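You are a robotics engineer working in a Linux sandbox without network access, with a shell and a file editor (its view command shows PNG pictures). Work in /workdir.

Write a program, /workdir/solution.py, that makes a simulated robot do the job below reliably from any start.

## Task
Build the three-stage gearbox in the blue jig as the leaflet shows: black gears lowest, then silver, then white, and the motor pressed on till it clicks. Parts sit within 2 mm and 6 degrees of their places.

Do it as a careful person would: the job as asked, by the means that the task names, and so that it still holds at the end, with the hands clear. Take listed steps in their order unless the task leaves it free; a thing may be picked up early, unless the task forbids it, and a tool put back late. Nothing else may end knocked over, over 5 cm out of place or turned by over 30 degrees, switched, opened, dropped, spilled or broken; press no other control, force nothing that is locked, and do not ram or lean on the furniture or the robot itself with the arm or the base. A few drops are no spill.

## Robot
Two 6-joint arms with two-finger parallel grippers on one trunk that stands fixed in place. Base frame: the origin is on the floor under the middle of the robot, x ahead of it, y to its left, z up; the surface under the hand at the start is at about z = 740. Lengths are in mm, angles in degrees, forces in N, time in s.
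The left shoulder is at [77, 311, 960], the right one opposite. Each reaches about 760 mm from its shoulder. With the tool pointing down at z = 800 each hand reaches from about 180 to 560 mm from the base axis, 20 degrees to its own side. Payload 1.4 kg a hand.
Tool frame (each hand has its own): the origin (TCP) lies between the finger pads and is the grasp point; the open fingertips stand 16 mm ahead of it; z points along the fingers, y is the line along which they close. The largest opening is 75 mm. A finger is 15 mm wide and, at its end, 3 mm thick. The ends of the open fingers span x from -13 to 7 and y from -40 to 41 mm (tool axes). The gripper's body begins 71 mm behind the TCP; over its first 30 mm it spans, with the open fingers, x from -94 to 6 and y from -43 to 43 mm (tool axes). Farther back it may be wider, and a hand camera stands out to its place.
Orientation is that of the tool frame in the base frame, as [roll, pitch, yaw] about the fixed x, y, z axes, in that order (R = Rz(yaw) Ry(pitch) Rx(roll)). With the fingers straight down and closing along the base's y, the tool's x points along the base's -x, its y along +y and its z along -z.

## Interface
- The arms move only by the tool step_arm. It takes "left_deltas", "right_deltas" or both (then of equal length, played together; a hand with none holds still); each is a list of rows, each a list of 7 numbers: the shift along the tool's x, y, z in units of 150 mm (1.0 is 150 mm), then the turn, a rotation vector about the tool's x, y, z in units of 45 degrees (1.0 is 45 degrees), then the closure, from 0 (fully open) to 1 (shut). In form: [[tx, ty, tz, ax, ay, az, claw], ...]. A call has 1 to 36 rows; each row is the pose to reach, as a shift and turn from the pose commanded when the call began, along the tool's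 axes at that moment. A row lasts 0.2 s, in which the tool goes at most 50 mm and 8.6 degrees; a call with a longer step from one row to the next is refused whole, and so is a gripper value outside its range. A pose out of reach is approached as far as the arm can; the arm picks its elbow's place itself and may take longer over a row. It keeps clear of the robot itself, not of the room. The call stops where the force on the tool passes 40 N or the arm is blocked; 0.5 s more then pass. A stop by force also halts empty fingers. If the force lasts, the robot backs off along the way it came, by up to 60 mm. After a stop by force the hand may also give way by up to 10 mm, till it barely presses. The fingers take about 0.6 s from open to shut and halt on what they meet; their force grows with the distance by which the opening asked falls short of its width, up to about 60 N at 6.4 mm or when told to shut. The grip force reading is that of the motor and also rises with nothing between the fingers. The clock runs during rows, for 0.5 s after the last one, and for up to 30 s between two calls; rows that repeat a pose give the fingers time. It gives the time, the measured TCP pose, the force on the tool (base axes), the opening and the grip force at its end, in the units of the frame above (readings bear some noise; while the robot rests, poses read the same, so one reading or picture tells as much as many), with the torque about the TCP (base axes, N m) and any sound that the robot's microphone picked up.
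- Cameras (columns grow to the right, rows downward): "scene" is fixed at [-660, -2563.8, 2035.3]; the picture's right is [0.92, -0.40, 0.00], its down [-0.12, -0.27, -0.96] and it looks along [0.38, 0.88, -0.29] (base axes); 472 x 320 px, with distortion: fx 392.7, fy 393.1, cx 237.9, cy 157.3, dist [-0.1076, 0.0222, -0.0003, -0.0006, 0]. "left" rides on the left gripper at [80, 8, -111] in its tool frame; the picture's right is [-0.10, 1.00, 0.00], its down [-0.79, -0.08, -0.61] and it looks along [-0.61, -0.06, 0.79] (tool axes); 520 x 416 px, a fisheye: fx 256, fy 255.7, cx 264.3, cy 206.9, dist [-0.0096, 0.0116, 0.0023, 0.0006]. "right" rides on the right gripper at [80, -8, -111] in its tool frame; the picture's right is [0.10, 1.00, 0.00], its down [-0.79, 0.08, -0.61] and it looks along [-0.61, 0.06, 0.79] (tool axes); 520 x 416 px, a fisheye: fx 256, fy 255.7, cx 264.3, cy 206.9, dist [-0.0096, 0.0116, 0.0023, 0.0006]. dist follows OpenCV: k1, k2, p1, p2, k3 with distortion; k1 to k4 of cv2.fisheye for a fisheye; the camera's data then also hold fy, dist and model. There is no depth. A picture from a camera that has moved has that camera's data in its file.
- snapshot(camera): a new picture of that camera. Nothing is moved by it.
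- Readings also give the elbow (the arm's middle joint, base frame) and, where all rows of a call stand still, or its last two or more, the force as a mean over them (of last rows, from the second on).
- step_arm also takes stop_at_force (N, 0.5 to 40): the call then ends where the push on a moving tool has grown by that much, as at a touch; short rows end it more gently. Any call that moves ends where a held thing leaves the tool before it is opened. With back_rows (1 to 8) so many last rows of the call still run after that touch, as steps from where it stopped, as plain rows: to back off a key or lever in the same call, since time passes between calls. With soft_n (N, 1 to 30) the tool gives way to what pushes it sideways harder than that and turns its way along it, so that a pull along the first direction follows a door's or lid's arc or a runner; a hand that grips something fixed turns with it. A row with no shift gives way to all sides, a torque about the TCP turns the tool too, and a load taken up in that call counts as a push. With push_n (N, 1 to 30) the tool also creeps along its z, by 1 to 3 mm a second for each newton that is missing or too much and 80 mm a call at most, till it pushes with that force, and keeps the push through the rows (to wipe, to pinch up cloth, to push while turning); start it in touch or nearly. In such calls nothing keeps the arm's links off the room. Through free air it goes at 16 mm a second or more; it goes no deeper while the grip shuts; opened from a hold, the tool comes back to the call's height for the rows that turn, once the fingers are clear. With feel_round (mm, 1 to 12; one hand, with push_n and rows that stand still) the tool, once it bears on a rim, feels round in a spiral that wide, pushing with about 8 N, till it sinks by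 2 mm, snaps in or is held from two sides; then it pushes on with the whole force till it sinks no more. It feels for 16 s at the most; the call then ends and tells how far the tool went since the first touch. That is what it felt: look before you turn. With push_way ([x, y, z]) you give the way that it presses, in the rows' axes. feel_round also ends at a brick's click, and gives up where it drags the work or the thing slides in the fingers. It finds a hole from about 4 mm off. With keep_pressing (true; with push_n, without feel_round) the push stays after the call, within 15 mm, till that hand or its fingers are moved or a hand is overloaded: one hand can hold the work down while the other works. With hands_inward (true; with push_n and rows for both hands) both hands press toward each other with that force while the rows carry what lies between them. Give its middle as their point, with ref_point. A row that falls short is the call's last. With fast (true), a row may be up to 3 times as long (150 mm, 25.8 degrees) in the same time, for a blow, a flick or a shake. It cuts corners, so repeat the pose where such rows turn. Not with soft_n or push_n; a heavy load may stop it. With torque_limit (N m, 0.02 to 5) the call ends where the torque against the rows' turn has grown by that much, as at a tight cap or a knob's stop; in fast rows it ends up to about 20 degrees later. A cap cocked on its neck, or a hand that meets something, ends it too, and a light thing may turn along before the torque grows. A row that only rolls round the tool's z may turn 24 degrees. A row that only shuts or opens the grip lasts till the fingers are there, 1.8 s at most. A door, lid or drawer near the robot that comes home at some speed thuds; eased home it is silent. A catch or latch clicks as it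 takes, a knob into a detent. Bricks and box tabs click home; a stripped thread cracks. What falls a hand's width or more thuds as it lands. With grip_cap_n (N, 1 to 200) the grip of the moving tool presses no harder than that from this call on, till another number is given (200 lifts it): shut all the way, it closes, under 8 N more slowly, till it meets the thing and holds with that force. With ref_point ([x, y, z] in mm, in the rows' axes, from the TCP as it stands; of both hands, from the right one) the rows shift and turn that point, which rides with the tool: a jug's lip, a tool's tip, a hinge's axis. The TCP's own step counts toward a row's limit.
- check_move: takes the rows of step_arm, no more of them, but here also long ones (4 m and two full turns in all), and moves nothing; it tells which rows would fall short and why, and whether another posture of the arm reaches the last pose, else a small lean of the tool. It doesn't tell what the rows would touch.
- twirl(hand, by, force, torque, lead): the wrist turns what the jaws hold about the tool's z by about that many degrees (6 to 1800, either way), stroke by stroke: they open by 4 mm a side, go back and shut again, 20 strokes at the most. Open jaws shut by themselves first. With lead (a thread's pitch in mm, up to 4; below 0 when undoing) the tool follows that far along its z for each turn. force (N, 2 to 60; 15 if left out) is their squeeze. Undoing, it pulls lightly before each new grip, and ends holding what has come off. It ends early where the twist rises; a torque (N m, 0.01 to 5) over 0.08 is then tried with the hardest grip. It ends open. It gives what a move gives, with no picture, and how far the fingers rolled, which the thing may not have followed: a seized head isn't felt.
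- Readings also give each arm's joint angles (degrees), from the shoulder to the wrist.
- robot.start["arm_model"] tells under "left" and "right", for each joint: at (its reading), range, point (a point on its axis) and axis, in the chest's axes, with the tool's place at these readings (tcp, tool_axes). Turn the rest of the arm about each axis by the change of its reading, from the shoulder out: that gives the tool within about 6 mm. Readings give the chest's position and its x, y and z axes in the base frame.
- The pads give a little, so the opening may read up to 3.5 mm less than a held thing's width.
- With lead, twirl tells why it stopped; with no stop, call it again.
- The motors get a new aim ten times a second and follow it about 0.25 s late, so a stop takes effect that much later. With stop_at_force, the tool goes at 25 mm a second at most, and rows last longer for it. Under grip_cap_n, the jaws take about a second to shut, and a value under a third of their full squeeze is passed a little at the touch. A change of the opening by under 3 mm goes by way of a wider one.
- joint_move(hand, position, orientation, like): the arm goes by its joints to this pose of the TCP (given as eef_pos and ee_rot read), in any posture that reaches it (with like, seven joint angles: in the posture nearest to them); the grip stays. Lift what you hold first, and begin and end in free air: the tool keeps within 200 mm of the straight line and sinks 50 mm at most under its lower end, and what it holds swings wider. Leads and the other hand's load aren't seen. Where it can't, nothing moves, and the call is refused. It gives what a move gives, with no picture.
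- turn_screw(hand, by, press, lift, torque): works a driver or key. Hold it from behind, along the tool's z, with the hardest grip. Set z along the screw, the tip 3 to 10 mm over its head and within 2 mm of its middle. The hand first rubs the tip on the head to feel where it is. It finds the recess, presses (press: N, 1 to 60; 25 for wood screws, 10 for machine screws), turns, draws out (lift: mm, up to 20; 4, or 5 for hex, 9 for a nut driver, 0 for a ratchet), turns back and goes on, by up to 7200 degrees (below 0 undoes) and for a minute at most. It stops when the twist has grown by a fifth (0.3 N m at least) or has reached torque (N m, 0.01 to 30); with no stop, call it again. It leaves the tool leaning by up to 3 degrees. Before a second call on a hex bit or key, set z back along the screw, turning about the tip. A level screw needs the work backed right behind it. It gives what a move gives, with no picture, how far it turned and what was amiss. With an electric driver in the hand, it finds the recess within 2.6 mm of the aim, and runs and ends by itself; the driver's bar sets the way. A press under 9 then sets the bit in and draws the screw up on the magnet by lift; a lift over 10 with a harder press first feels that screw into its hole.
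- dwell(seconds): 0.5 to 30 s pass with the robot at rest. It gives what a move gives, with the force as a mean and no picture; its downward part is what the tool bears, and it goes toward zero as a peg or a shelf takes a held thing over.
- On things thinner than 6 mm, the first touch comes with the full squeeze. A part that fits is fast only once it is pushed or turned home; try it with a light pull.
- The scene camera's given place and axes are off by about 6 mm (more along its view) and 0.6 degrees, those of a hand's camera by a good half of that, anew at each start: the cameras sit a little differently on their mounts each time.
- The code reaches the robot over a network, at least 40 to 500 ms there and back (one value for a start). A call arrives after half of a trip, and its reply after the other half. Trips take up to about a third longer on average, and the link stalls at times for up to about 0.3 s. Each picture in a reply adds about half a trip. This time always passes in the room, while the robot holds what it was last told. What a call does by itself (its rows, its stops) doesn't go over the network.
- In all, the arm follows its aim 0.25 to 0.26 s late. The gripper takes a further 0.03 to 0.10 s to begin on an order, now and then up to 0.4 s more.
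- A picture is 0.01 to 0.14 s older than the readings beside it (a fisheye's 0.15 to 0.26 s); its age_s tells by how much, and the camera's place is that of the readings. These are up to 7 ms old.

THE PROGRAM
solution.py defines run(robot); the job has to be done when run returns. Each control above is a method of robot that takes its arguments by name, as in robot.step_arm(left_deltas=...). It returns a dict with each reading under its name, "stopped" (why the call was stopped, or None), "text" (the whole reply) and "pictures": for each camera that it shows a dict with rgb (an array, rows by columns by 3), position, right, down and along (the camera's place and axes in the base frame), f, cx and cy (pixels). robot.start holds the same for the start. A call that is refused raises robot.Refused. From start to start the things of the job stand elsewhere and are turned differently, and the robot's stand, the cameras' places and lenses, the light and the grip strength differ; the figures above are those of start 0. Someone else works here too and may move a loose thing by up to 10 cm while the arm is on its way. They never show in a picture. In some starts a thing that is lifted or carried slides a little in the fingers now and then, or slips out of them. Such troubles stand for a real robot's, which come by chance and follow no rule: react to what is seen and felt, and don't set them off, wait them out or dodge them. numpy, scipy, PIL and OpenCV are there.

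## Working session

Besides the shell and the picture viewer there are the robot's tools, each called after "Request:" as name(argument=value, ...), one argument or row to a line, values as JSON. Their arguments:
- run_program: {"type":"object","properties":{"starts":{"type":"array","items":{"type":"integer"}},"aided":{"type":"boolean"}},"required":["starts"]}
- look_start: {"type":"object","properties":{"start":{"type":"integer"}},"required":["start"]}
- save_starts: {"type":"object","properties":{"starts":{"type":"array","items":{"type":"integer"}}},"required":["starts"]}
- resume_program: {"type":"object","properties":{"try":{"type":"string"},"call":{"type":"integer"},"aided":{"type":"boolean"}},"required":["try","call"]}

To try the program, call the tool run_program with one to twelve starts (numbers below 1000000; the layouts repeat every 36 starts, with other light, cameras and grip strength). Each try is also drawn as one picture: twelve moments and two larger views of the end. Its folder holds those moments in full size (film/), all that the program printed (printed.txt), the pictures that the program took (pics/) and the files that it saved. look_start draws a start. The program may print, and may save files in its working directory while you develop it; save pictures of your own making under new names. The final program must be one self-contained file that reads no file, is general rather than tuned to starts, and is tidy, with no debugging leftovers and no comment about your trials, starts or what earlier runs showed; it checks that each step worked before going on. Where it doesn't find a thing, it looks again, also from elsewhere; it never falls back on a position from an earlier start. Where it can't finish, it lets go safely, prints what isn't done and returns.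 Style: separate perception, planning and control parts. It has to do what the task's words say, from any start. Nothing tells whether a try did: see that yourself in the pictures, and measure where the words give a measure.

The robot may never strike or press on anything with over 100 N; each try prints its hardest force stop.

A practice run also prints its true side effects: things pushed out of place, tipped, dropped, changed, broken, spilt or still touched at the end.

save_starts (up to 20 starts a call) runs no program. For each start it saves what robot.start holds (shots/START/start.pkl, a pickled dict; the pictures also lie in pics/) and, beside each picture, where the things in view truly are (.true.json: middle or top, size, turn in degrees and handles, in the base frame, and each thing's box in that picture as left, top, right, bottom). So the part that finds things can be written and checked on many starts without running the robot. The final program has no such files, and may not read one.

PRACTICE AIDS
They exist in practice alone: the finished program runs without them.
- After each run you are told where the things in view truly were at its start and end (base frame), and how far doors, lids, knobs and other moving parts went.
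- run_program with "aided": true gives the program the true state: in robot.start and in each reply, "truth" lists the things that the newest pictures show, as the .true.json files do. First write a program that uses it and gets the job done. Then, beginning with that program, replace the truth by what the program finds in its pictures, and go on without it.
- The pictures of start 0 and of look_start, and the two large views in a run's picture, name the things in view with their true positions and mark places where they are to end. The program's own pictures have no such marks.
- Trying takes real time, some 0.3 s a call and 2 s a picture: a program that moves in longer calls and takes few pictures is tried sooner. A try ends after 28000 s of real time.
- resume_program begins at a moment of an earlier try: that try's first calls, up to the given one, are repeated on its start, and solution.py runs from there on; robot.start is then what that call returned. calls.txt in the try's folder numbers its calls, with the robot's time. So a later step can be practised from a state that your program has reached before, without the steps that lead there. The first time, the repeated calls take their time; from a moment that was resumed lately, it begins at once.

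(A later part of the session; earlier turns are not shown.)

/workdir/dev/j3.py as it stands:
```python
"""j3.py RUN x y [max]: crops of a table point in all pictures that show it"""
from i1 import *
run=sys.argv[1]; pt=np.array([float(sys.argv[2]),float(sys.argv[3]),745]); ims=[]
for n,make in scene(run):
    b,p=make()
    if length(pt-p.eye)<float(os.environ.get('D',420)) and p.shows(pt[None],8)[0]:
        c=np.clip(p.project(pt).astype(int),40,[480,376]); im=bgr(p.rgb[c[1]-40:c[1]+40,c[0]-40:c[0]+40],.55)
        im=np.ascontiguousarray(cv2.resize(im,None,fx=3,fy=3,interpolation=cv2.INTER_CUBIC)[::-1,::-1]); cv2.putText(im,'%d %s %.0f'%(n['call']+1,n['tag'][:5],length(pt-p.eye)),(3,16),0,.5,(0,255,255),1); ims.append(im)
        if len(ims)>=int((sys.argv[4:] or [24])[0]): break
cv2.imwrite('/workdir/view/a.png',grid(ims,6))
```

```bash
cd /workdir; cat src/25_search.py
```

```text
def attitudes(kind, tilts):
    """The ways in which a kind of thing can stand upright or at some tilts, as rotations."""
    upright = [turn('z', yaw) for yaw in kind.yaws(15 if kind.period == 180 else 360)]
    return upright + [turn('z', way) @ turn('y', tilt) @ turn('z', yaw) for tilt in tilts
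                      for way in range(90, 270 if tilt == 90 else 450, 30) for yaw in kind.yaws(45 if kind.period == 180 else 360)]


@dataclass(eq=False)
class Guess:
    """A thing that may lie in a picture, its gain in all pictures, and its gain for each pixel."""
    thing: Thing
    sight: Sight
    gain: float = 0.0
    density: float = 0.0
    rivals: list = None

    @property
    def upright(self):
        return tilt_of(self.thing.pose) < 5


class Finder:
    """Finds things in pictures by trying their shapes on the colours that nothing else explains."""
    LEAST_DENSITY, SURE_SUPPORT, TILT_DOUBT = 0.7, 0.62, 0.9
    ANY_TILT = range(15, 91, 15)

    def __init__(self, bench, pictures):
        self.bench, self.sights = bench, [Sight(picture) for picture in pictures]
        bench.table.widen(np.vstack([sight.mat_points() for sight in self.sights]))
        for sight in self.sights:
            sight.keep_within(bench.table)
        loose = bench.loose_parts()
        for thing in bench.things:
            if thing not in loose:
                self.explain(thing)
        for part in loose:
            if self.gone(part):
                bench.forget(part)
        for part in bench.loose_parts():
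            self.explain(part)

    def explain(self, thing):
        for sight in self.sights:
            sight.explain(thing)

    def gone(self, part):
        """Whether a part is missing from a place that is in plain view."""
        gain = covered = 0
        for sight in self.sights:
            picture = sight.picture
            if length(part.middle() - picture.eye) < 300 and picture.shows(apply(part.pose, part.kind.shape.rims), 5).all():
                match = sight.match(part, int(8 / picture.pixel_size(part.middle())))
                gain, covered = gain + match[0], covered + match[1]
        return covered > 60 and gain < 0.1 * covered

    def rested(self, kind, attitude, picture, pixel):
        """A thing that rests in an attitude with its middle at a pixel."""
        middle = apply(attitude, kind.shape.middle)
        above = middle[2] - apply(attitude, kind.shape.rims)[:, 2].min()
        point = picture.at_height(pixel, TABLE + 3 + above)
        point = picture.at_height(pixel, self.bench.floor(point) + above)
        return Thing(kind, shift(*(point - middle)) @ attitude)

    def guesses(self, kinds):
        """Lays each kind upright on each patch, and keeps one guess of a kind for each place."""
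        materials = {piece.material for kind in kinds for piece in kind.shape.pieces} - {'mirror'}
        options = []
        for sight in self.sights:
            for pixel, area, span in sight.blobs(materials):
                scale = sight.picture.pixel_size(sight.picture.at_height(pixel, TABLE + 15))
                for kind in kinds:
                    if area * scale ** 2 > 0.7 * min(kind.shape.radius, 45) ** 2:
                        gain, covered, middle = sight.match(self.rested(kind, np.eye(4), sight.picture, pixel), span // 2 + 2)
                        if gain > 0.1 * covered > 0:
                            options.append(Guess(self.rested(kind, np.eye(4), sight.picture, middle), sight, gain))
        kept = []
        for guess in sorted(options, key=lambda option: -option.gain):
            thing = guess.thing
            if not any(other.thing.kind is thing.kind and length(other.thing.middle() - thing.middle()) < 10 for other in kept):
                kept.append(guess)
        return kept

    def weigh(self, guess):
        gain, covered = np.sum([sight.match(guess.thing, 2)[:2] for sight in self.sights], 0)
        guess.gain, guess.density = gain, gain / (covered + 10)

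    def try_attitudes(self, guess, choices):
        """The guess in the attitude that fits best, with the next best ones as its rivals."""
        kind, picture = guess.thing.kind, guess.sight.picture
        pixel = picture.project(guess.thing.middle())
        slack = int(0.3 * kind.shape.radius / picture.pixel_size(guess.thing.middle())) + 1
        options = []
        for attitude in choices:
            gain, _, middle = guess.sight.match(self.rested(kind, attitude, picture, pixel), slack)
            options.append(Guess(self.rested(kind, attitude, picture, middle), guess.sight, gain))
        options.sort(key=lambda option: -option.gain)
        options = [o for o in options if o.upright][:2] + [o for o in options if not o.upright][:4]
        for option in options:
            self.weigh(option)
            option.rivals = options
        return max(options, key=lambda option: option.gain * (1 if option.upright else self.TILT_DOUBT))

    def find(self, kinds):
        """Adds the things of those kinds that are seen and not yet known, the surest first. Returns their guesses."""
        kinds = [kind for kind in kinds if self.bench.lacks(kind)]
        guesses, found = self.guesses(kinds) if kinds else [], []
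        for guess in guesses:
            self.weigh(guess)
        while guesses:
            guess = max(guesses, key=lambda option: option.gain)
            guesses.remove(guess)
            kind = guess.thing.kind
            if not self.bench.lacks(kind) or not self.bench.fits_in(guess.thing) or self.bench.doubts(guess.thing):
                continue
            if not guess.rivals:
                guesses.append(self.try_attitudes(guess, attitudes(kind, self.bench.tilts(kind))))
            elif guess.density > self.LEAST_DENSITY and (kind is not PLANET or self.stands_out(guess)):
                self.adopt(guess.thing, Bench.UPRIGHT if guess.upright else Bench.ASKEW)
                found.append(guess)
                for other in guesses:
                    if length(other.thing.middle() - guess.thing.middle()) < 100:
                        self.weigh(other)
        return found

    def stands_out(self, guess):
        """Whether a guess has bare floor all round it or sharp edges. A shadow or a gleam has neither."""
        bare = np.concatenate([sight.surroundings(guess.thing) for sight in self.sights] + [[0]])
        prior, others = np.diag([1.5, 1.5, 1, 1, 1, 1]) ** 2, self.bench.hiders(guess.sight.picture, guess.thing)
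        return np.mean(bare < -0.5) > 0.67 or any(
            fit_edges(guess.sight.picture, rival.thing, prior, others).support > 0.65 for rival in guess.rivals)

    def adopt(self, thing, spread):
        thing.shade = np.median(np.concatenate([sight.shades(thing) for sight in self.sights] + [[0]]))
        self.bench.add(thing, self.bench.footing(thing, spread))
        self.explain(thing)

    def find_parts(self):
        return self.find(LARGE_PARTS) + self.find(SMALL_PARTS)

    def find_near(self, former):
        """Adds the part that lies close to where one was, if there is one. Its edges decide how it
        lies, though for a round part they tell that only from above."""
        kind, point, sight, picture = former.kind, former.middle(), self.sights[0], self.sights[0].picture
        things = [self.rested(kind, np.eye(4), picture, picture.project(point))] + [former] * int(former.toppled())
        pixel = max((sight.match(thing, int(18 / picture.pixel_size(point))) for thing in things), key=lambda match: match[0])[2]
        rounds, options = [(attitudes(kind, self.bench.tilts(kind)), Bench.TILTED)], []
        if kind.period:
            rounds += [(attitudes(kind, tilts), Bench.ASKEW) for tilts in (self.ANY_TILT, kind.fallen_tilts) if tilts]
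        elif (picture.eye - point)[2] < 0.9 * length(picture.eye - point):
            rounds = [([turn('z', heading(former.pose[:3, 2])) @ turn('y', 90) if former.toppled() else np.eye(4)], Bench.TILTED)]
        for choices, spread in rounds:
            guess = self.try_attitudes(Guess(self.rested(kind, np.eye(4), picture, pixel), sight), choices)
            rivals = [rival for rival in guess.rivals if rival.gain > 0.8 * guess.gain and rival.density > self.LEAST_DENSITY / 2]
            options += [self.sharpen(variant, Bench.UPRIGHT if rival.upright else spread)
                        for rival in rivals for variant in self.on_each_floor(rival)]
            if any(option[0] > self.SURE_SUPPORT for option in options):
                break
        else:
            if kind.period:
                options.append(self.sharpen(Guess(Thing(kind, former.pose), sight), Bench.TILTED))
        support, part, spread = max(options, key=lambda option: option[0], default=(0, None, None))
        if support and self.bench.fits_in(part):
            self.adopt(part, spread)
            fit = self.bench.observe(picture, part, part.dark)
            if fit.fair if part.dark else fit.good:
                return part
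            self.bench.forget(part)
        return None

    def on_each_floor(self, guess):
        """The guess, moved along its line of sight onto each level of floor that is near."""
        thing, middle = guess.thing, guess.thing.middle()
        ray, foot = middle - guess.sight.picture.eye, apply(thing.pose, thing.kind.shape.rims)[:, 2].min()
        floors = self.bench.floors(thing) if guess.upright else [self.bench.floor(middle)]
        for floor in sorted(floors, key=lambda floor: abs(floor - foot)):
            yield replace(guess, thing=Thing(thing.kind, shift(*ray * (floor - foot) / ray[2]) @ thing.pose))

    def sharpen(self, guess, spread):
        """Turns a guess's ears or pins onto the picture. Returns how well its edges fit, the part and
        the spread. Where the colours are in doubt, only a sure fit counts."""
        bench, picture = self.bench, guess.sight.picture
        part = bench.add(guess.thing, bench.footing(guess.thing, spread))
        fit = bench.fit(picture, part)
        if part.kind.period:
            found = Thing(part.kind, fit.pose)
            yaw = pin_yaw(picture, found) if part.kind.period == 120 else ear_yaw(picture, found, bench.hiders(picture, part))
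            part.place = fit.pose @ turn('z', yaw)
            fit = bench.fit(picture, part)
        bench.forget(part)
        sure = fit.surprise < Fit.MOST_SURPRISE and (guess.density > self.LEAST_DENSITY or fit.support > self.SURE_SUPPORT)
        rests = abs(apply(fit.pose, part.kind.shape.rims)[:, 2].min() - bench.floor(part.middle())) < 7
        return fit.support * sure * (1 if guess.upright else self.TILT_DOUBT * rests * (tilt_of(fit.pose) > 6)), part, spread

    def find_flat(self, kind, material, half_sizes, yaws, offset=0.0):
        """Finds a large thing by the rectangle of its colour on the table, offset along its x."""
        cell, low = 5, np.array([100, -900])
        grid = np.dstack([*np.mgrid[low[0]:1100:cell, low[1]:900:cell], np.full((1000 // cell, 1800 // cell), TABLE + 3)])
        total, weight = np.zeros(grid.shape[:2]), np.full(grid.shape[:2], 0.3)
        for sight in self.sights:
            pixels = np.float32(sight.picture.project(grid))
            total += cv2.remap(sight.gain(material) / Sight.MOST_GAIN, pixels, None, cv2.INTER_NEAREST)
            weight += cv2.remap(np.float32(sight.open), pixels, None, cv2.INTER_NEAREST)
        reach = int(length(half_sizes) / cell) + 8
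        around = np.dstack(np.mgrid[-reach:reach + 1, -reach:reach + 1]) * cell
        options = []
        for yaw in yaws:
            beyond = (abs(around @ turn('z', yaw)[:2, :2]) - half_sizes).max(2)
            pattern = np.float32(np.where(beyond < 0, 1, -1) * (abs(beyond) < 24))
            scores = cv2.filter2D(np.float32(total / weight), -1, pattern, borderType=cv2.BORDER_CONSTANT) / abs(pattern).sum()
            options.append((scores.max(), yaw, low + cell * np.array(np.unravel_index(scores.argmax(), scores.shape))))
        score, yaw, point = max(options, key=lambda option: option[0])
        if score > 0.2:
            thing = self.bench.add(Thing(kind, shift(*point, TABLE) @ turn('z', yaw) @ shift(-offset)), [5, 5, .3, .03, .03, 2])
            for sight in sorted(self.sights, key=lambda sight: length(sight.picture.eye - thing.middle()))[:3]:
                if kind is not LEAFLET:
                    self.bench.observe(sight.picture, thing)
            self.explain(thing)

    def find_fixtures(self, jig):
        """Finds what stands about besides the parts. The kit plate lies square to the jig."""
        yaw = heading(jig.pose[:3, 0])
        for kind, *description in ((KIT_PLATE, 'cream', (137, 101), yaw + np.arange(-4, 5, 2)),
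                                   (TRAY, 'blue', (100, 80), range(0, 180, 3)),
                                   (LEAFLET, 'paper', (70, 210), range(-30, 31, 2), -26)):
            if self.bench.lacks(kind):
                self.find_flat(kind, *description)
```

```bash
cd /workdir/dev; sed -n 1,4p ../runs/035_start27/trace.txt | cut -c1-200;  sed -n 723,738p ../runs/035_start27/trace.txt | cut -c1-200; cat i11.py; cat ../src/23_colours.py
```

```text
  72      see pictures tray 0.45/2 BAD
  72      see pictures tray 0.56/50 BAD
 109 jig [375.2  48.7 740.1] yaw 89.6 tilt 0.0
 109 == STEP 1 cover clock 184 cpu 17 []
 908 == STEP 17 white ring clock 1842 cpu 111 []
 908   plan white ring 1.70 [389.4 287.1 746. ] yaw 165.0 tilt 0.0 left pitch 8 cost 0.2  
 912      see inspect white ring 0.16/15 BAD [399.5 303.5 746.4] yaw 69.6 tilt 0.1 
 921   GONE white ring [389.44 287.13 756.4 ] 
 921  SURVEY
 960   plan white ring 1.76 [319.4 393.1 746. ] yaw 90.0 tilt 0.0 left pitch 8 cost 0.8  
 966   GONE white ring [319.41 393.11 756.4 ] 
 966   plan white ring 1.13 [374.4 400.  746. ] yaw 105.0 tilt 0.0 left pitch 8 cost 0.5  
 972   GONE white ring [374.44 399.97 756.4 ] 
 972   plan white ring 1.75 [387.5 308.2 746. ] yaw 60.0 tilt 0.0 left pitch 8 cost 1.2  
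 975      see inspect white ring 0.22/6 BAD [371.6 319.  784.1] yaw -170.9 tilt 59.0 
 984   GONE white ring [387.55 308.16 756.4 ] 
 984  SURVEY
1023   plan white ring 1.30 [359.8 356.8 746. ] yaw 60.0 tilt 0.0 left pitch 8 cost 1.2  
1026      see inspect white ring 0.25/0 BAD [347.4 310.  781.6] yaw -137.2 tilt 75.5 
1030  PRINT [commands[-1] - lead], direction)
"""replay the first survey with the final calibration; compare with truth"""
from i1 import *
cv2.setNumThreads(1)
KN = {'gear cover': COVER, 'ball bearing': BEARING, 'output spindle': SPINDLE, 'planet carrier': CARRIER, 'geared motor': MOTOR, **{k.name + ' gear': k for k in RINGS}, **{c + ' planet gear': PLANET for c in PLANET_SHADES}}
def go(run):
    S=[]; ps=[]; tr={}
    for n,make in scene(run):
        S.append((n,make))
        if n['tag']=='inspect': break
    last={n['arm']:n['values'] for n,_ in S}
    for n,make in S[:12]:
        b,p=make(); p.sensor.values[:]=last[n['arm']]; p.place(); ps.append(p)
        for u in p.truth or []:
            if u['name'] in KN: tr[(u['name'],tuple(u['centre']))]=u
    b,_=S[-1][1]()
    for t in b.loose_parts(): b.forget(t)
    b.table=Table(); G=Finder(b,ps).find_parts(); K=[g.thing for g in G]; out=[]
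    for u in tr.values():
        c=[t for t in K if t.kind is KN[u['name']]]; t=min(c,key=lambda t:length(t.middle()-u['centre']),default=None)
        d=length((t.middle()-u['centre'])[:2]) if t else 999
        if d>14: out.append('%s %s t%.0f: d%.0f'%(u['name'],u['centre'],u['tilt'],d))
    print(run,len(tr),len(K),out,'least margin %.0f'%min(b.table.margin(t.middle()) for t in K),flush=True)
if __name__=='__main__':
    from multiprocessing import Pool
    with Pool(2) as P: P.map(go,sys.argv[1:],1)


# Each material's log brightness, greenness and blueness, and their spreads, balanced on the mat.
COLOURS = {
    'mat': ((-.25, .58, -.23), (.3, .1, .05)),
    'blue': ((.15, .36, .57), (.4, .07, .1)),
    'grey': ((.3, .04, .07), (.25, .06, .05)),
    'cream': ((.87, -.03, -.08), (.13, .04, .03)),
    'paper': ((.75, 0, -.04), (.3, .05, .04)),
    'white': ((.72, 0, -.06), (.3, .06, .04)),
    'silver': ((.22, .04, .01), (.3, .07, .04)),
    'steel': ((-.03, .03, .01), (.36, .07, .04)),
    'glare': ((.8, 0, 0), (.6, .08, .055)),
    'mirror': ((-.3, .25, -.1), (.5, .22, .1)),
    'dark': ((-.7, .04, .01), (.3, .07, .05)),
    'black': ((-1.25, .13, .01), (.4, .13, .08)),
    'black on blue': ((-1.2, .22, .3), (.35, .1, .15)),
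    'olive': ((-.52, .06, -.1), (.38, .08, .08)),
    'red': ((-.1, -.45, -.02), (.3, .3, .05)),
}
LOOKS = {'gear': ('black', 'black on blue', 'dark', 'grey', 'silver', 'white'), 'steel': ('steel', 'glare'), 'silver': ('silver', 'glare')}
MAT_COLOUR = (.47, 1, .79)
FLOORS = ('mat', 'cream', 'blue', 'grey')
PLANET_SHADES = {'black': (-9, -0.2), 'silver': (-0.2, 0.88), 'white': (0.7, 9)}


class Sight:
    """A picture as colours: how well each material fits each pixel, and how well the things
    that are already known explain it."""
    FARTHEST, MOST_GAIN = 520, 3.0

    def __init__(self, picture):
        picture.place()
        self.picture, self.size = picture, picture.rgb.shape[:2]
        pixels = np.mgrid[:self.size[1], :self.size[0]].T.astype(np.float32)
        self.rays = np.float16(picture.rays(pixels))
        self.ground = picture.at_height(pixels[1::3, 1::3], TABLE)
        away = length(self.ground - picture.eye)
        seen = picture.shows(self.ground.reshape(-1, 3), 3).reshape(away.shape)
        red, green, blue = cv2.split(np.float32(picture.rgb[1::3, 1::3]))
        self.mat = seen & (away < min(650, 2.5 * (picture.eye[2] - TABLE))) & (green > 1.4 * red) & (green > 1.1 * blue)
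        if self.mat.sum() > 300:
            picture.sensor.mat_colour = np.median(picture.rgb[1::3, 1::3][self.mat], 0)
        red, green, blue = cv2.split(picture.rgb * np.float32(MAT_COLOUR / picture.sensor.mat_colour))
        level = (red + green + blue) / 3
        colours = np.log(level + .08), (green - red) / (level + .12), (blue - green) / (level + .12)
        fits = {material: self.fit(colours, material) for material in COLOURS}
        fits.update({material: np.max([fits[look] for look in looks], 0) for material, looks in LOOKS.items()})
        self.explained = np.maximum(fits['mat'], np.max(list(fits.values()), 0) - self.MOST_GAIN)
        self.fits = {material: np.float16(fit) for material, fit in fits.items()}
        self.levels, self.blueness = np.float16(colours[0]), np.float16(colours[2])
        self.open = self.enlarged(seen & (away < self.FARTHEST), self.size)

    @staticmethod
    def enlarged(mask, size):
        return cv2.resize(np.uint8(mask), size[::-1], interpolation=cv2.INTER_NEAREST) > 0

    @staticmethod
    def fit(colours, material):
        """The log likelihood of each pixel's colour, with heavy tails."""
        usual, spread = np.float32(COLOURS[material])
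        distance = sum(((colour - mean) / sigma) ** 2 for colour, mean, sigma in zip(colours, usual, spread))
        return -3.5 * np.log1p(distance / 4) - np.log(spread).sum()

    def mat_points(self):
        """Points on the table where large stretches of mat are seen."""
        solid = cv2.erode(np.uint8(self.mat), np.ones((2, 2)))
        _, labels, stats, _ = cv2.connectedComponentsWithStats(solid)
        return self.ground[self.mat & (solid > 0) & (stats[labels, cv2.CC_STAT_AREA] > 300)][:, :2]

    def keep_within(self, table):
        """Leaves out what lies beyond the table."""
        self.open &= self.enlarged(table.margin(self.ground) > 3, self.size)

    def render(self, thing, margin=0):
        """The window of the picture round a thing, and a mask in it for each of its materials."""
        shape = thing.kind.shape
        pixels = self.picture.project(apply(thing.pose, shape.rims))
        low, high = (np.clip(end, 0, self.size[::-1]).astype(int) for end in (pixels.min(0) - margin, pixels.max(0) + margin + 2))
        window = slice(low[1], high[1]), slice(low[0], high[0])
        step = int(np.sqrt(np.prod(high - low) / 6000)) + 1
        rays = np.float32(self.rays[window][step // 2::step, step // 2::step])
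        if not rays.size:
            return window, {}
        distance, piece = self.picture.cast(thing, rays.reshape(-1, 3))
        materials = np.array([p.material for p in shape.pieces])
        masks = {m: (np.isfinite(distance) & (materials == m)[piece]).reshape(rays.shape[:2]) for m in set(materials)}
        return window, {m: np.float32(self.enlarged(mask, (high - low)[::-1])) for m, mask in masks.items()}

    def explain(self, thing):
        """Takes a thing as known."""
        window, masks = self.render(thing, 4)
        for material, mask in masks.items():
            near = cv2.dilate(mask, np.ones((7, 7))) > 0
            if thing.kind in PARTS or thing.kind is LEAFLET:
                self.open[window] &= ~near
            self.explained[window][near] = np.maximum(self.explained[window], self.fits[material][window])[near]

    def gain(self, material, window=np.s_[:, :]):
        """How much better a material fits each pixel than what is known."""
        return np.maximum(self.fits[material][window] - self.explained[window], -self.MOST_GAIN) * self.open[window]

    def match(self, thing, slack):
        """The best gain of a thing's shape within slack pixels of where it is, the number of
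        pixels that it covers, and the pixel of its middle there. Its blurred border counts little."""
        middle = self.picture.project(thing.middle())
        if length(thing.middle() - self.picture.eye) > self.FARTHEST + 50:
            return 0.0, 0.0, middle
        window, masks = self.render(thing)
        if not masks or not self.open[window].any():
            return 0.0, 0.0, middle
        core = cv2.blur(sum(masks.values()), (3, 3), borderType=cv2.BORDER_CONSTANT) ** 4
        masks = {material: mask * core for material, mask in masks.items()}
        wider = tuple(slice(max(w.start - slack, 0), min(w.stop + slack, n)) for w, n in zip(window, self.size))
        scores = sum(cv2.matchTemplate(self.gain(m, wider), mask, cv2.TM_CCORR) for m, mask in masks.items())
        row, column = np.unravel_index(scores.argmax(), scores.shape)
        moved = (wider[1].start + column - window[1].start, wider[0].start + row - window[0].start)
        return scores.max(), (sum(masks.values()) * self.open[window]).sum(), middle + moved

    def surroundings(self, gear):
        """The gain that each pixel close round a gear would have as part of it, if the gear is in view."""
        window, masks = self.render(gear, 8)
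        mask = masks.get('gear', np.zeros(1))
        if not mask.any() or length(gear.middle() - self.picture.eye) > self.FARTHEST or self.open[window][mask > 0].mean() < 0.7:
            return []
        return self.gain('gear', window)[cv2.dilate(mask, np.ones((11, 11))) > cv2.dilate(mask, np.ones((5, 5)))]

    def shades(self, thing):
        """The shade of each of a thing's pixels. Below zero it is the log brightness of a dark pixel. Above, it
        grows as the thing is yellower, overexposed, and brighter than the floor, which lies in the same light."""
        window, masks = self.render(thing, int(12 / self.picture.pixel_size(thing.middle())))
        inside = sum(masks.values(), np.zeros_like(self.open[window])) > 0
        floor = np.array([self.fits[material][window] for material in FLOORS])
        around = ~inside & (floor.max(0) > 2)
        inside &= self.open[window]
        if not inside.any():
            return []
        usual = np.array([COLOURS[material][0][0] for material in FLOORS])[floor.argmax(0)]
        light = np.median((self.levels[window] - usual)[around]) if around.any() else 0
        levels, blueness = self.levels[window][inside], np.median(self.blueness[window][inside])
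        glare = np.mean(self.picture.rgb[window][inside].max(1) > 245)
        whiteness = levels - np.clip(light, -0.7, 0.2) - 6 * np.clip(blueness, -0.1, 0.04) + 0.6 * np.sqrt(glare)
        return np.where(levels < -0.25, levels, np.maximum(whiteness, 0))

    def blobs(self, materials):
        """The unexplained patches of some materials: their middles, areas and spans, in pixels."""
        better = np.max([self.gain(material) for material in materials], 0) > 1
        solid = cv2.morphologyEx(np.uint8(better), cv2.MORPH_OPEN, np.ones((3, 3)))
        _, _, stats, middles = cv2.connectedComponentsWithStats(cv2.dilate(solid, np.ones((3, 3))))
        return zip(middles[1:], stats[1:, cv2.CC_STAT_AREA], stats[1:, 2:4].max(1))
```

View /workdir/runs/035_start27/film.png

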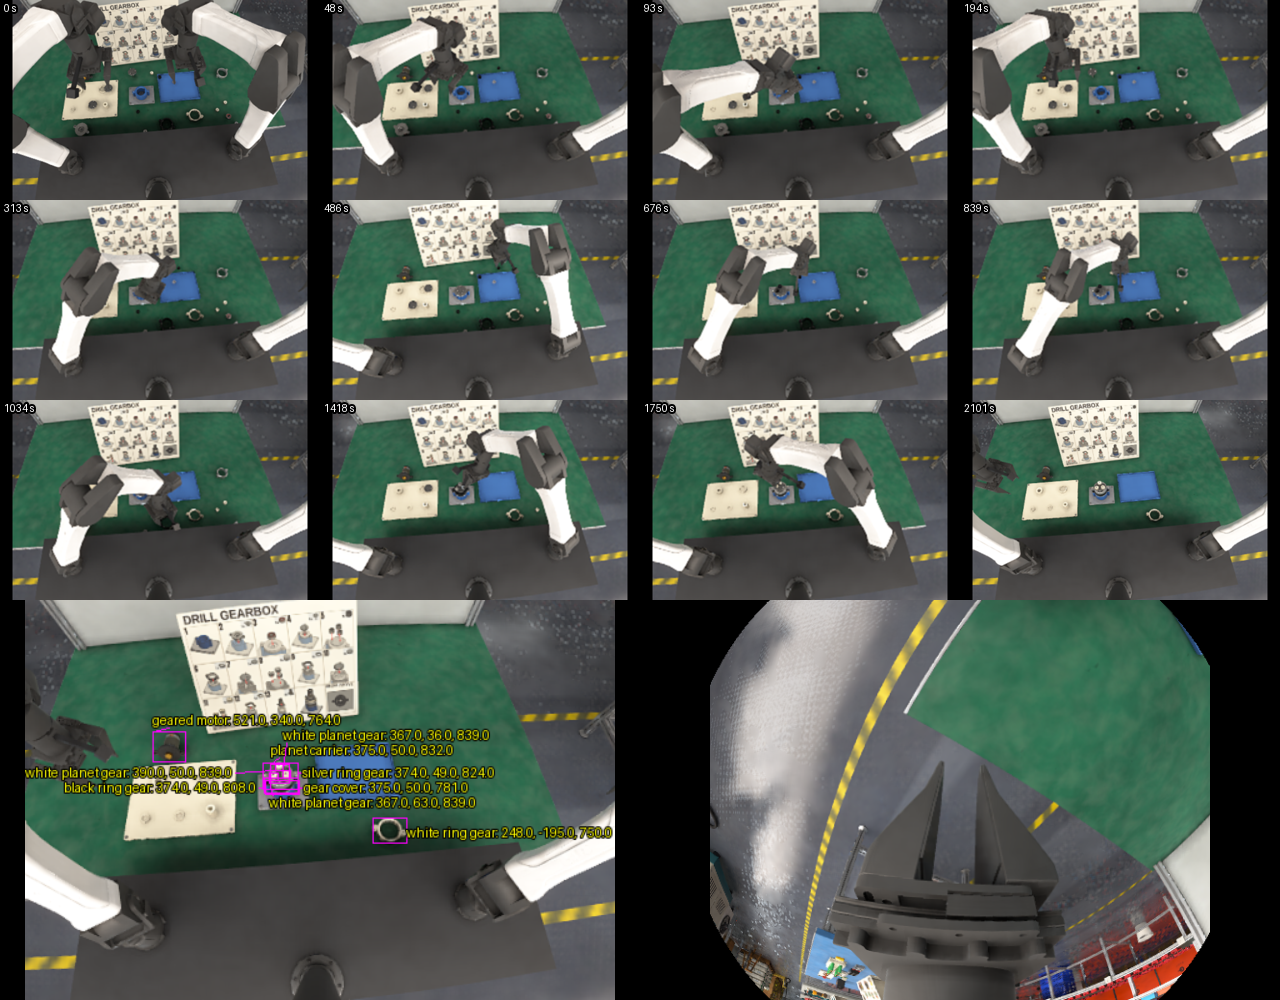

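```bash
cd /workdir/dev; sed -i 's/-40:c\[1\]+40,c\[0\]-40:c\[0\]+40\],.55)/-40:c[1]+40,c[0]-40:c[0]+40],float(os.environ.get("G",.55)))/' j3.py; G=1 D=450 python3 j3.py 035_start27 248 -195 18; sed -n 167,260p ../runs/035_start27/trace.txt | cut -c1-150 | grep -v settle | head -60; cat ../src/11_things.py
```

```text
 300 == STEP 6 black planet 3 clock 593 cpu 38 []
 300   plan planet -0.47 [470.1 -48.6 744. ] yaw -0.0 tilt 0.0 right pitch 53 cost 41.1 RELAY [ 540. -280.  740.] yaw -70.0 tilt 0.0 
 303      see inspect planet 0.83/0  [470.9 -46.3 744. ] yaw 0.0 tilt 0.0 
 303   plan planet -1.10 [470.9 -46.3 744. ] yaw 0.0 tilt 0.0 right pitch 15 cost 52.6  
 307      see pick planet 0.74/1  [470.6 -47.5 744.1] yaw 0.0 tilt 0.0 
 309     dip 13.7 -> 5.6 [473.47 -47.9  766.  ] lack 0.13
 310     dip 7.0 -> -0.1 [473.42 -47.49 766.09] lack 0.13
 311     dip 7.0 -> 0.0 [473.24 -47.06 766.09] lack 0.13
 312     dip 10.0 -> 0.3 [473.57 -47.81 765.82] lack 0.13
 313     dip 14.0 -> 0.3 [473.57 -47.71 765.55] lack 0.13
 314     dip 18.0 -> 0.5 [472.93 -47.22 765.02] lack 0.13
 314  PRINT The black planet 3 is tried again: the fingers do not get down to the floor.
 314  RECOVER {'regrip': True} False
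 315     grip 29.0 -> 28.5 [472.93 -47.22 765.02]
 319   plan planet -0.92 [472.1 -47.4 744. ] yaw 0.0 tilt 0.0 left pitch 22 cost 58.7  
 323      see inspect planet 0.71/0  [473.5 -47.8 744. ] yaw 0.0 tilt 0.0 
 323   plan planet -1.03 [473.5 -47.8 744. ] yaw 0.0 tilt 0.0 left pitch 29 cost 52.0  
 327      see pick planet 0.68/7  [472.8 -48.6 744. ] yaw 0.0 tilt 0.0 
 330     dip 13.1 -> 1.6 [470.69 -50.73 769.04] lack 0.40
 331     dip 7.0 -> -0.3 [471.11 -50.48 769.33] lack 0.40
 332     dip 7.0 -> 0.1 [471.38 -50.26 769.26] lack 0.40
 333     dip 10.0 -> 0.1 [471.59 -50.2  769.18] lack 0.40
 334     dip 14.0 -> 0.5 [471.43 -50.53 768.63] lack 0.40
 335     dip 18.0 -> 0.1 [471.14 -50.96 768.53] lack 0.40
 335  PRINT The black planet 3 is tried again: the fingers do not get down to the floor.
 335  RECOVER {'regrip': True} False
 336     grip 29.0 -> 29.0 [471.14 -50.96 768.53]
 340   plan planet -0.94 [473.5 -49.6 744. ] yaw 0.0 tilt 0.0 right pitch 36 cost 100.0  RAKE
 344      see inspect planet 0.76/2  [472.  -48.8 744. ] yaw 0.0 tilt 0.0 
 344   plan planet -0.92 [472.  -48.8 744. ] yaw 0.0 tilt 0.0 right pitch 36 cost 100.0  RAKE
 347      see inspect planet 0.82/1  [470.3 -49.9 744. ] yaw -0.0 tilt 0.0 
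 347   plan planet -0.89 [470.3 -49.9 744. ] yaw -0.0 tilt 0.0 right pitch 53 cost 28.3 RELAY [ 540. -280.  740.] yaw -60.0 tilt 0.0 
 351      see pick planet 0.80/2  [471.  -49.9 744. ] yaw 0.0 tilt 0.0 
 354     dip 13.6 -> 3.8 [469.79 -58.3  764.69] lack 0.13
 355     dip 7.0 -> 0.3 [471.3  -57.38 764.36] lack 0.13
 356     dip 7.0 -> 0.6 [471.52 -57.07 763.79] lack 0.13
 357     dip 10.0 -> 1.3 [471.92 -57.14 762.46] lack 0.13
 358     dip 14.0 -> 1.7 [473.03 -58.02 760.75] lack 0.13
 359     dip 18.0 -> 2.3 [474.12 -58.5  758.46] lack 0.13
 359  PRINT The black planet 3 is tried again: the fingers do not get down to the floor.
 359  RECOVER {'regrip': True} False
 360     grip 29.0 -> 28.4 [474.12 -58.5  758.46]
 364   plan planet -0.96 [475.6 -49.3 744. ] yaw 0.0 tilt 0.0 right pitch 8 cost 57.7  
 367      see inspect planet 0.78/1  [475.4 -50.1 744. ] yaw -0.0 tilt 0.0 
 367   plan planet -0.94 [475.4 -50.1 744. ] yaw -0.0 tilt 0.0 right pitch 17 cost 55.8  
 370      see inspect planet 0.66/3  [476.6 -49.2 752.5] yaw -89.7 tilt 91.2 
 370   plan planet -0.83 [476.6 -49.2 752.5] yaw -89.7 tilt 91.2 left pitch 24 cost 100.0  RAKE
 374      see inspect planet 0.59/1  [474.9 -51.5 752.1] yaw 110.3 tilt 89.7 
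 374   plan planet -0.95 [474.9 -51.5 752.1] yaw 110.3 tilt 89.7 left pitch 24 cost 100.0  RAKE
 375     grip 0.0 -> 0.0 [475.64 -37.48 822.28]
 377     dip 20.4 -> 19.3 [468.8  -37.39 770.3 ] lack 0.40
 380     grip 75.0 -> 75.0 [482.47 -82.6  816.74]
 384   plan planet -0.93 [475.6 -50.  744. ] yaw 0.0 tilt 0.0 right pitch 8 cost 58.6  
 387      see inspect planet 0.75/3  [475. -49. 744.] yaw 0.0 tilt 0.0 
 387   plan planet -0.91 [475. -49. 744.] yaw 0.0 tilt 0.0 left pitch 22 cost 60.5  
 391      see inspect planet 0.71/4  [476.2 -48.3 744. ] yaw 0.0 tilt 0.0 
 391   plan planet -0.72 [476.2 -48.3 744. ] yaw 0.0 tilt 0.0 left pitch 22 cost 55.9  
 395      see pick planet 0.83/4  [476.3 -49.7 744. ] yaw 0.0 tilt 0.0 
 397     dip 15.1 -> 3.9 [475.02 -52.18 769.08] lack 0.40
 398     dip 7.0 -> -0.2 [475.02 -52.29 769.26] lack 0.40


EAR, PIN_CIRCLE, PIN_LENGTH, DOWEL_LENGTH = 34.0, 16.0, 9.5, 5.5
PIN_ANGLES = (0.0, 120.0, 240.0)
ALL_FAINT = ('top', 'foot', 'mouth', 'floor', 'flank')


def ears(material, bottom, top, dowel='steel', faint=()):
    """The two ears of a housing part, along x, with their dowels."""
    pieces = [Tube(material, 0, 6.1, bottom, top, x, faint=faint) for x in (-EAR, EAR)]
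    return pieces + [Tube(dowel, 0, 2, top, top + DOWEL_LENGTH, x, faint=ALL_FAINT) for x in (-EAR, EAR) if dowel]


def pinned_disc(top):
    """The disc of the spindle or a carrier, with its three pins."""
    pins = [Tube('steel', 0, 1.8, top, top + PIN_LENGTH - 1, *turn('z', a)[:2, 0] * PIN_CIRCLE, faint=('foot',))
            for a in PIN_ANGLES]
    return [Tube('steel', 0, 21.4, top - 4.5, top, faint=('foot', 'flank')), *pins]


@dataclass(eq=False)
class Kind:
    """A sort of thing.

    Its shape repeats every period degrees about its axis (0: it is round). It is gripped where
    it is width wide, with the fingertips down to grip_height, give or take grip_slack. Besides
    upright, it can rest at the given tilts, and after a fall at some more.
    """
    name: str
    shape: Solid
    period: float
    count: int = 1
    width: float = 0.0
    grip_height: float = 0.0
    grip_slack: float = 0.0
    mass: float = 0.0
    tilts: tuple = ()
    fallen_tilts: tuple = ()

    def yaws(self, step):
        return np.arange(0, self.period or 1, step)


def ring(colour, inner, outer, height, dowel, mass):
    shape = Solid(Tube(colour, inner, outer, 0, height, faint=('crease',)), *ears(colour, 0, height, dowel, ('crease',)))
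    return Kind(f'{colour} ring', shape, 180, 1, 58, 4.5, 3, mass)


JIG = Kind('jig', Solid(Tube('blue', 21.25, 28.7, 9.1, 47.7, faint=('floor',)), *ears('blue', 9.1, 47.7),
                        Box('grey', 62.3, 48.5, 0, 9.1, faint=('foot',))), 180)
KIT_PLATE = Kind('kit plate', Solid(
    Box('cream', 137.5, 101.2, 0, 6, faint=('foot',)),
    Tube('white', 5.4, 11, 6, 35.6, -87, 48.6, ('foot', 'floor', 'flank')),
    Tube('white', 8.9, 17.3, 6, 14, 61, -50.8, ('foot', 'floor', 'flank')),
    Tube('white', 16, 20, 6, 11, -61, -51.5, ALL_FAINT),
    *[Tube('white', 8, 12, 6, 9, x, 48, ALL_FAINT) for x in (0, 87)],
    *[Tube('steel', 0, 5, 6, 7.5, x, y, ALL_FAINT) for x in (-131.5, 131.5) for y in (-95.3, 95.3)]), 360)
TRAY = Kind('tray', Solid(Box('blue', 100, 80, 0, 4, faint=ALL_FAINT),
                          *[Box('blue', 1.5, 80, 4, 12, x, 0, ('foot',)) for x in (-98.5, 98.5)],
                          *[Box('blue', 100, 1.5, 4, 12, 0, y, ('foot',)) for y in (-78.5, 78.5)]), 180)
LEAFLET = Kind('leaflet', Solid(*[Box('paper', 96 - 9 * k, 212, 0, 34 * k + 34, 9 * k, 0, ALL_FAINT) for k in range(8)]), 360)

STAND = Kind('robot stand', Solid(Box('dark', 168, 450, 0, 862)), 360)

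COVER = Kind('cover', Solid(Tube('silver', 13, 28.8, 26.2, 33.5, faint=('crease', 'mouth', 'floor')),
                            Tube('silver', 13, 18, 16, 26.2, faint=ALL_FAINT),
                            Tube('silver', 6, 14.8, 0, 25.5, faint=('top', 'mouth', 'floor')),
                            *ears('silver', 26.2, 33.5, faint=('crease',))), 180, 1, 58, 26, 2.2, 0.08, (15, 62))
BEARING = Kind('bearing', Solid(Tube('silver', 10.15, 12.6, 6.6, 7.4, faint=('foot', 'mouth', 'floor', 'flank')),
                                Tube('red', 6.9, 10.15, 6.6, 7.4, faint=('foot', 'floor', 'flank')),
                                Tube('silver', 4.95, 6.9, 6.6, 7.4, faint=('top', 'foot', 'floor', 'flank')),
                                Tube('mirror', 4.95, 12.6, 0, 6.6, faint=ALL_FAINT)), 0, 1, 26, 3.6, 1.2, 0.02)
SPINDLE = Kind('spindle', Solid(*pinned_disc(50.5), Tube('mirror', 0, 4.9, 0, 46, faint=('top', 'foot'))),
               120, 1, 43, 41, 2.3, 0.09, (70,), (-141, 180))
CARRIER = Kind('carrier', Solid(*pinned_disc(14.2), Tube('mirror', 0, 7.8, 0, 9.7, faint=ALL_FAINT)),
               120, 2, 43, 6.8, 1.6, 0.075, (31,), (-141, 180))
MOTOR = Kind('motor', Solid(Tube('dark', 0, 28.8, 10, 16.8, faint=('crease',)),
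                            Tube('steel', 0, 18.7, 16.8, 23.4, faint=('top', 'foot')),
                            Tube('olive', 0, 18.9, 23.4, 55, faint=('foot',)),
                            Tube('steel', 0, 18.2, 55, 66, faint=('top', 'foot')),
                            Tube('dark', 0, 18.2, 66, 74, faint=('crease',)),
                            Tube('steel', 0, 6, 74, 77.1, faint=('foot', 'flank')),
                            Tube('mirror', 0, 7.8, 0, 10, faint=ALL_FAINT),
                            *ears('dark', 10, 16.8, None, ('crease',))), 180, 1, 38, 29, 4, 0.23, (25, 100))
PLANET = Kind('planet', Solid(Tube('gear', 2.5, 8.2, 0, 9.4, faint=('crease', 'floor'))), 0, 9, 15, 1.5, 2.5, 0.01, (), (90,))
RINGS = [ring('black', 23.1, 28.7, 17.3, 'steel', 0.14), ring('silver', 23.35, 29, 14.8, 'steel', 0.12),
         ring('white', 23.25, 28.9, 15.3, 'white', 0.02)]
LARGE_PARTS, SMALL_PARTS = [COVER, SPINDLE, CARRIER, MOTOR, *RINGS], [BEARING, PLANET]
PARTS = LARGE_PARTS + SMALL_PARTS


@dataclass(eq=False)
class Thing:
    """Something on the bench or in a hand. Its place is in the base frame, or in the tool
    frame of the arm whose Sensor is its holder. Its shade is its log brightness."""
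    kind: Kind
    place: np.ndarray
    holder: object = None
    shade: float = 0.0
    inspected: bool = False
    fitted: bool = False

    @property
    def pose(self):
        return self.holder.present_tool() @ self.place if self.holder else self.place

    @property
    def dark(self):
        return self.kind in (RINGS[0], MOTOR) or self.shade < -0.7

    def middle(self):
        return apply(self.pose, self.kind.shape.middle)

    def highest(self):
        return apply(self.pose, self.kind.shape.rims)[:, 2].max()

    def toppled(self):
        return tilt_of(self.pose) > 45

    def correct(self, twist):
        self.place = nudged(self.place, twist)

    def terms(self, point):
        """Its twist about a point with the errors that the Belief holds, as (member, Jacobian) pairs."""
        own, holder = carried(point - self.pose[:3, 3]), self.holder
        if not holder:
            return [(self, own)]
        return [(self, own @ turned(holder.present_tool())), (holder, holder.tool_jacobian(holder.q, holder.play, point))]


class Gripper:
    """The shape of a hand in its tool frame."""
    TIP, WIDEST = 16.0, 75.0
    CORNER = np.array([5.5, 0, TIP])

    @classmethod
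    def lowest(cls, tool):
        """The lowest point between the fingertips."""
        return min(apply(tool, [cls.CORNER, (-2.5, 0, cls.TIP)]), key=lambda point: point[2])

    @classmethod
    def hides(cls, eye, rays, opening, margin=1.5):
        """How far along each ray from the hand's own camera the hand is met; infinite for a miss."""
        bodies = [box_planes((-97, -85, -200), (7, 85, -68))]
        for side in (-1, 1):
            bodies.append(np.array([[1, 0, 0, 7], [0, 0, 1, cls.TIP], [-.64, 0, .77, 14.2], [0, 0, -1, 70],
                                    [0, -side, 0, -opening / 2], [0, .93 * side, .37, .93 * (opening / 2 + 2) + 5.9]]))
        hits = [clip_rays(planes + (0, 0, 0, margin), eye, rays) for planes in bodies]
        return np.min([np.where(enter < leave, enter, np.inf) for enter, leave in hits], 0)


class Fingertips:
    """The outline of the ends of the wide open fingers, as their own camera sees them."""
    radius, middle = Gripper.WIDEST / 2, Gripper.CORNER

    def outline(self, eye, step):
        lines = [((0, 3.3, -2), (0, .18, -1), 11), ((-11, 0, -.8), (-.36, 0, -.4), 11), ((0, 1, 0), (0, .2, 0), 6)]
        points = np.vstack([np.add(start, np.outer(np.arange(count), way)) for start, way, count in lines])
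        points += Gripper.CORNER + (0, self.radius, 0)
        tangents = np.vstack([np.tile(way, (count, 1)) for _, way, count in lines])
        return np.vstack([points, points * (1, -1, 1)]), np.vstack([tangents, tangents * (1, -1, 1)])
```

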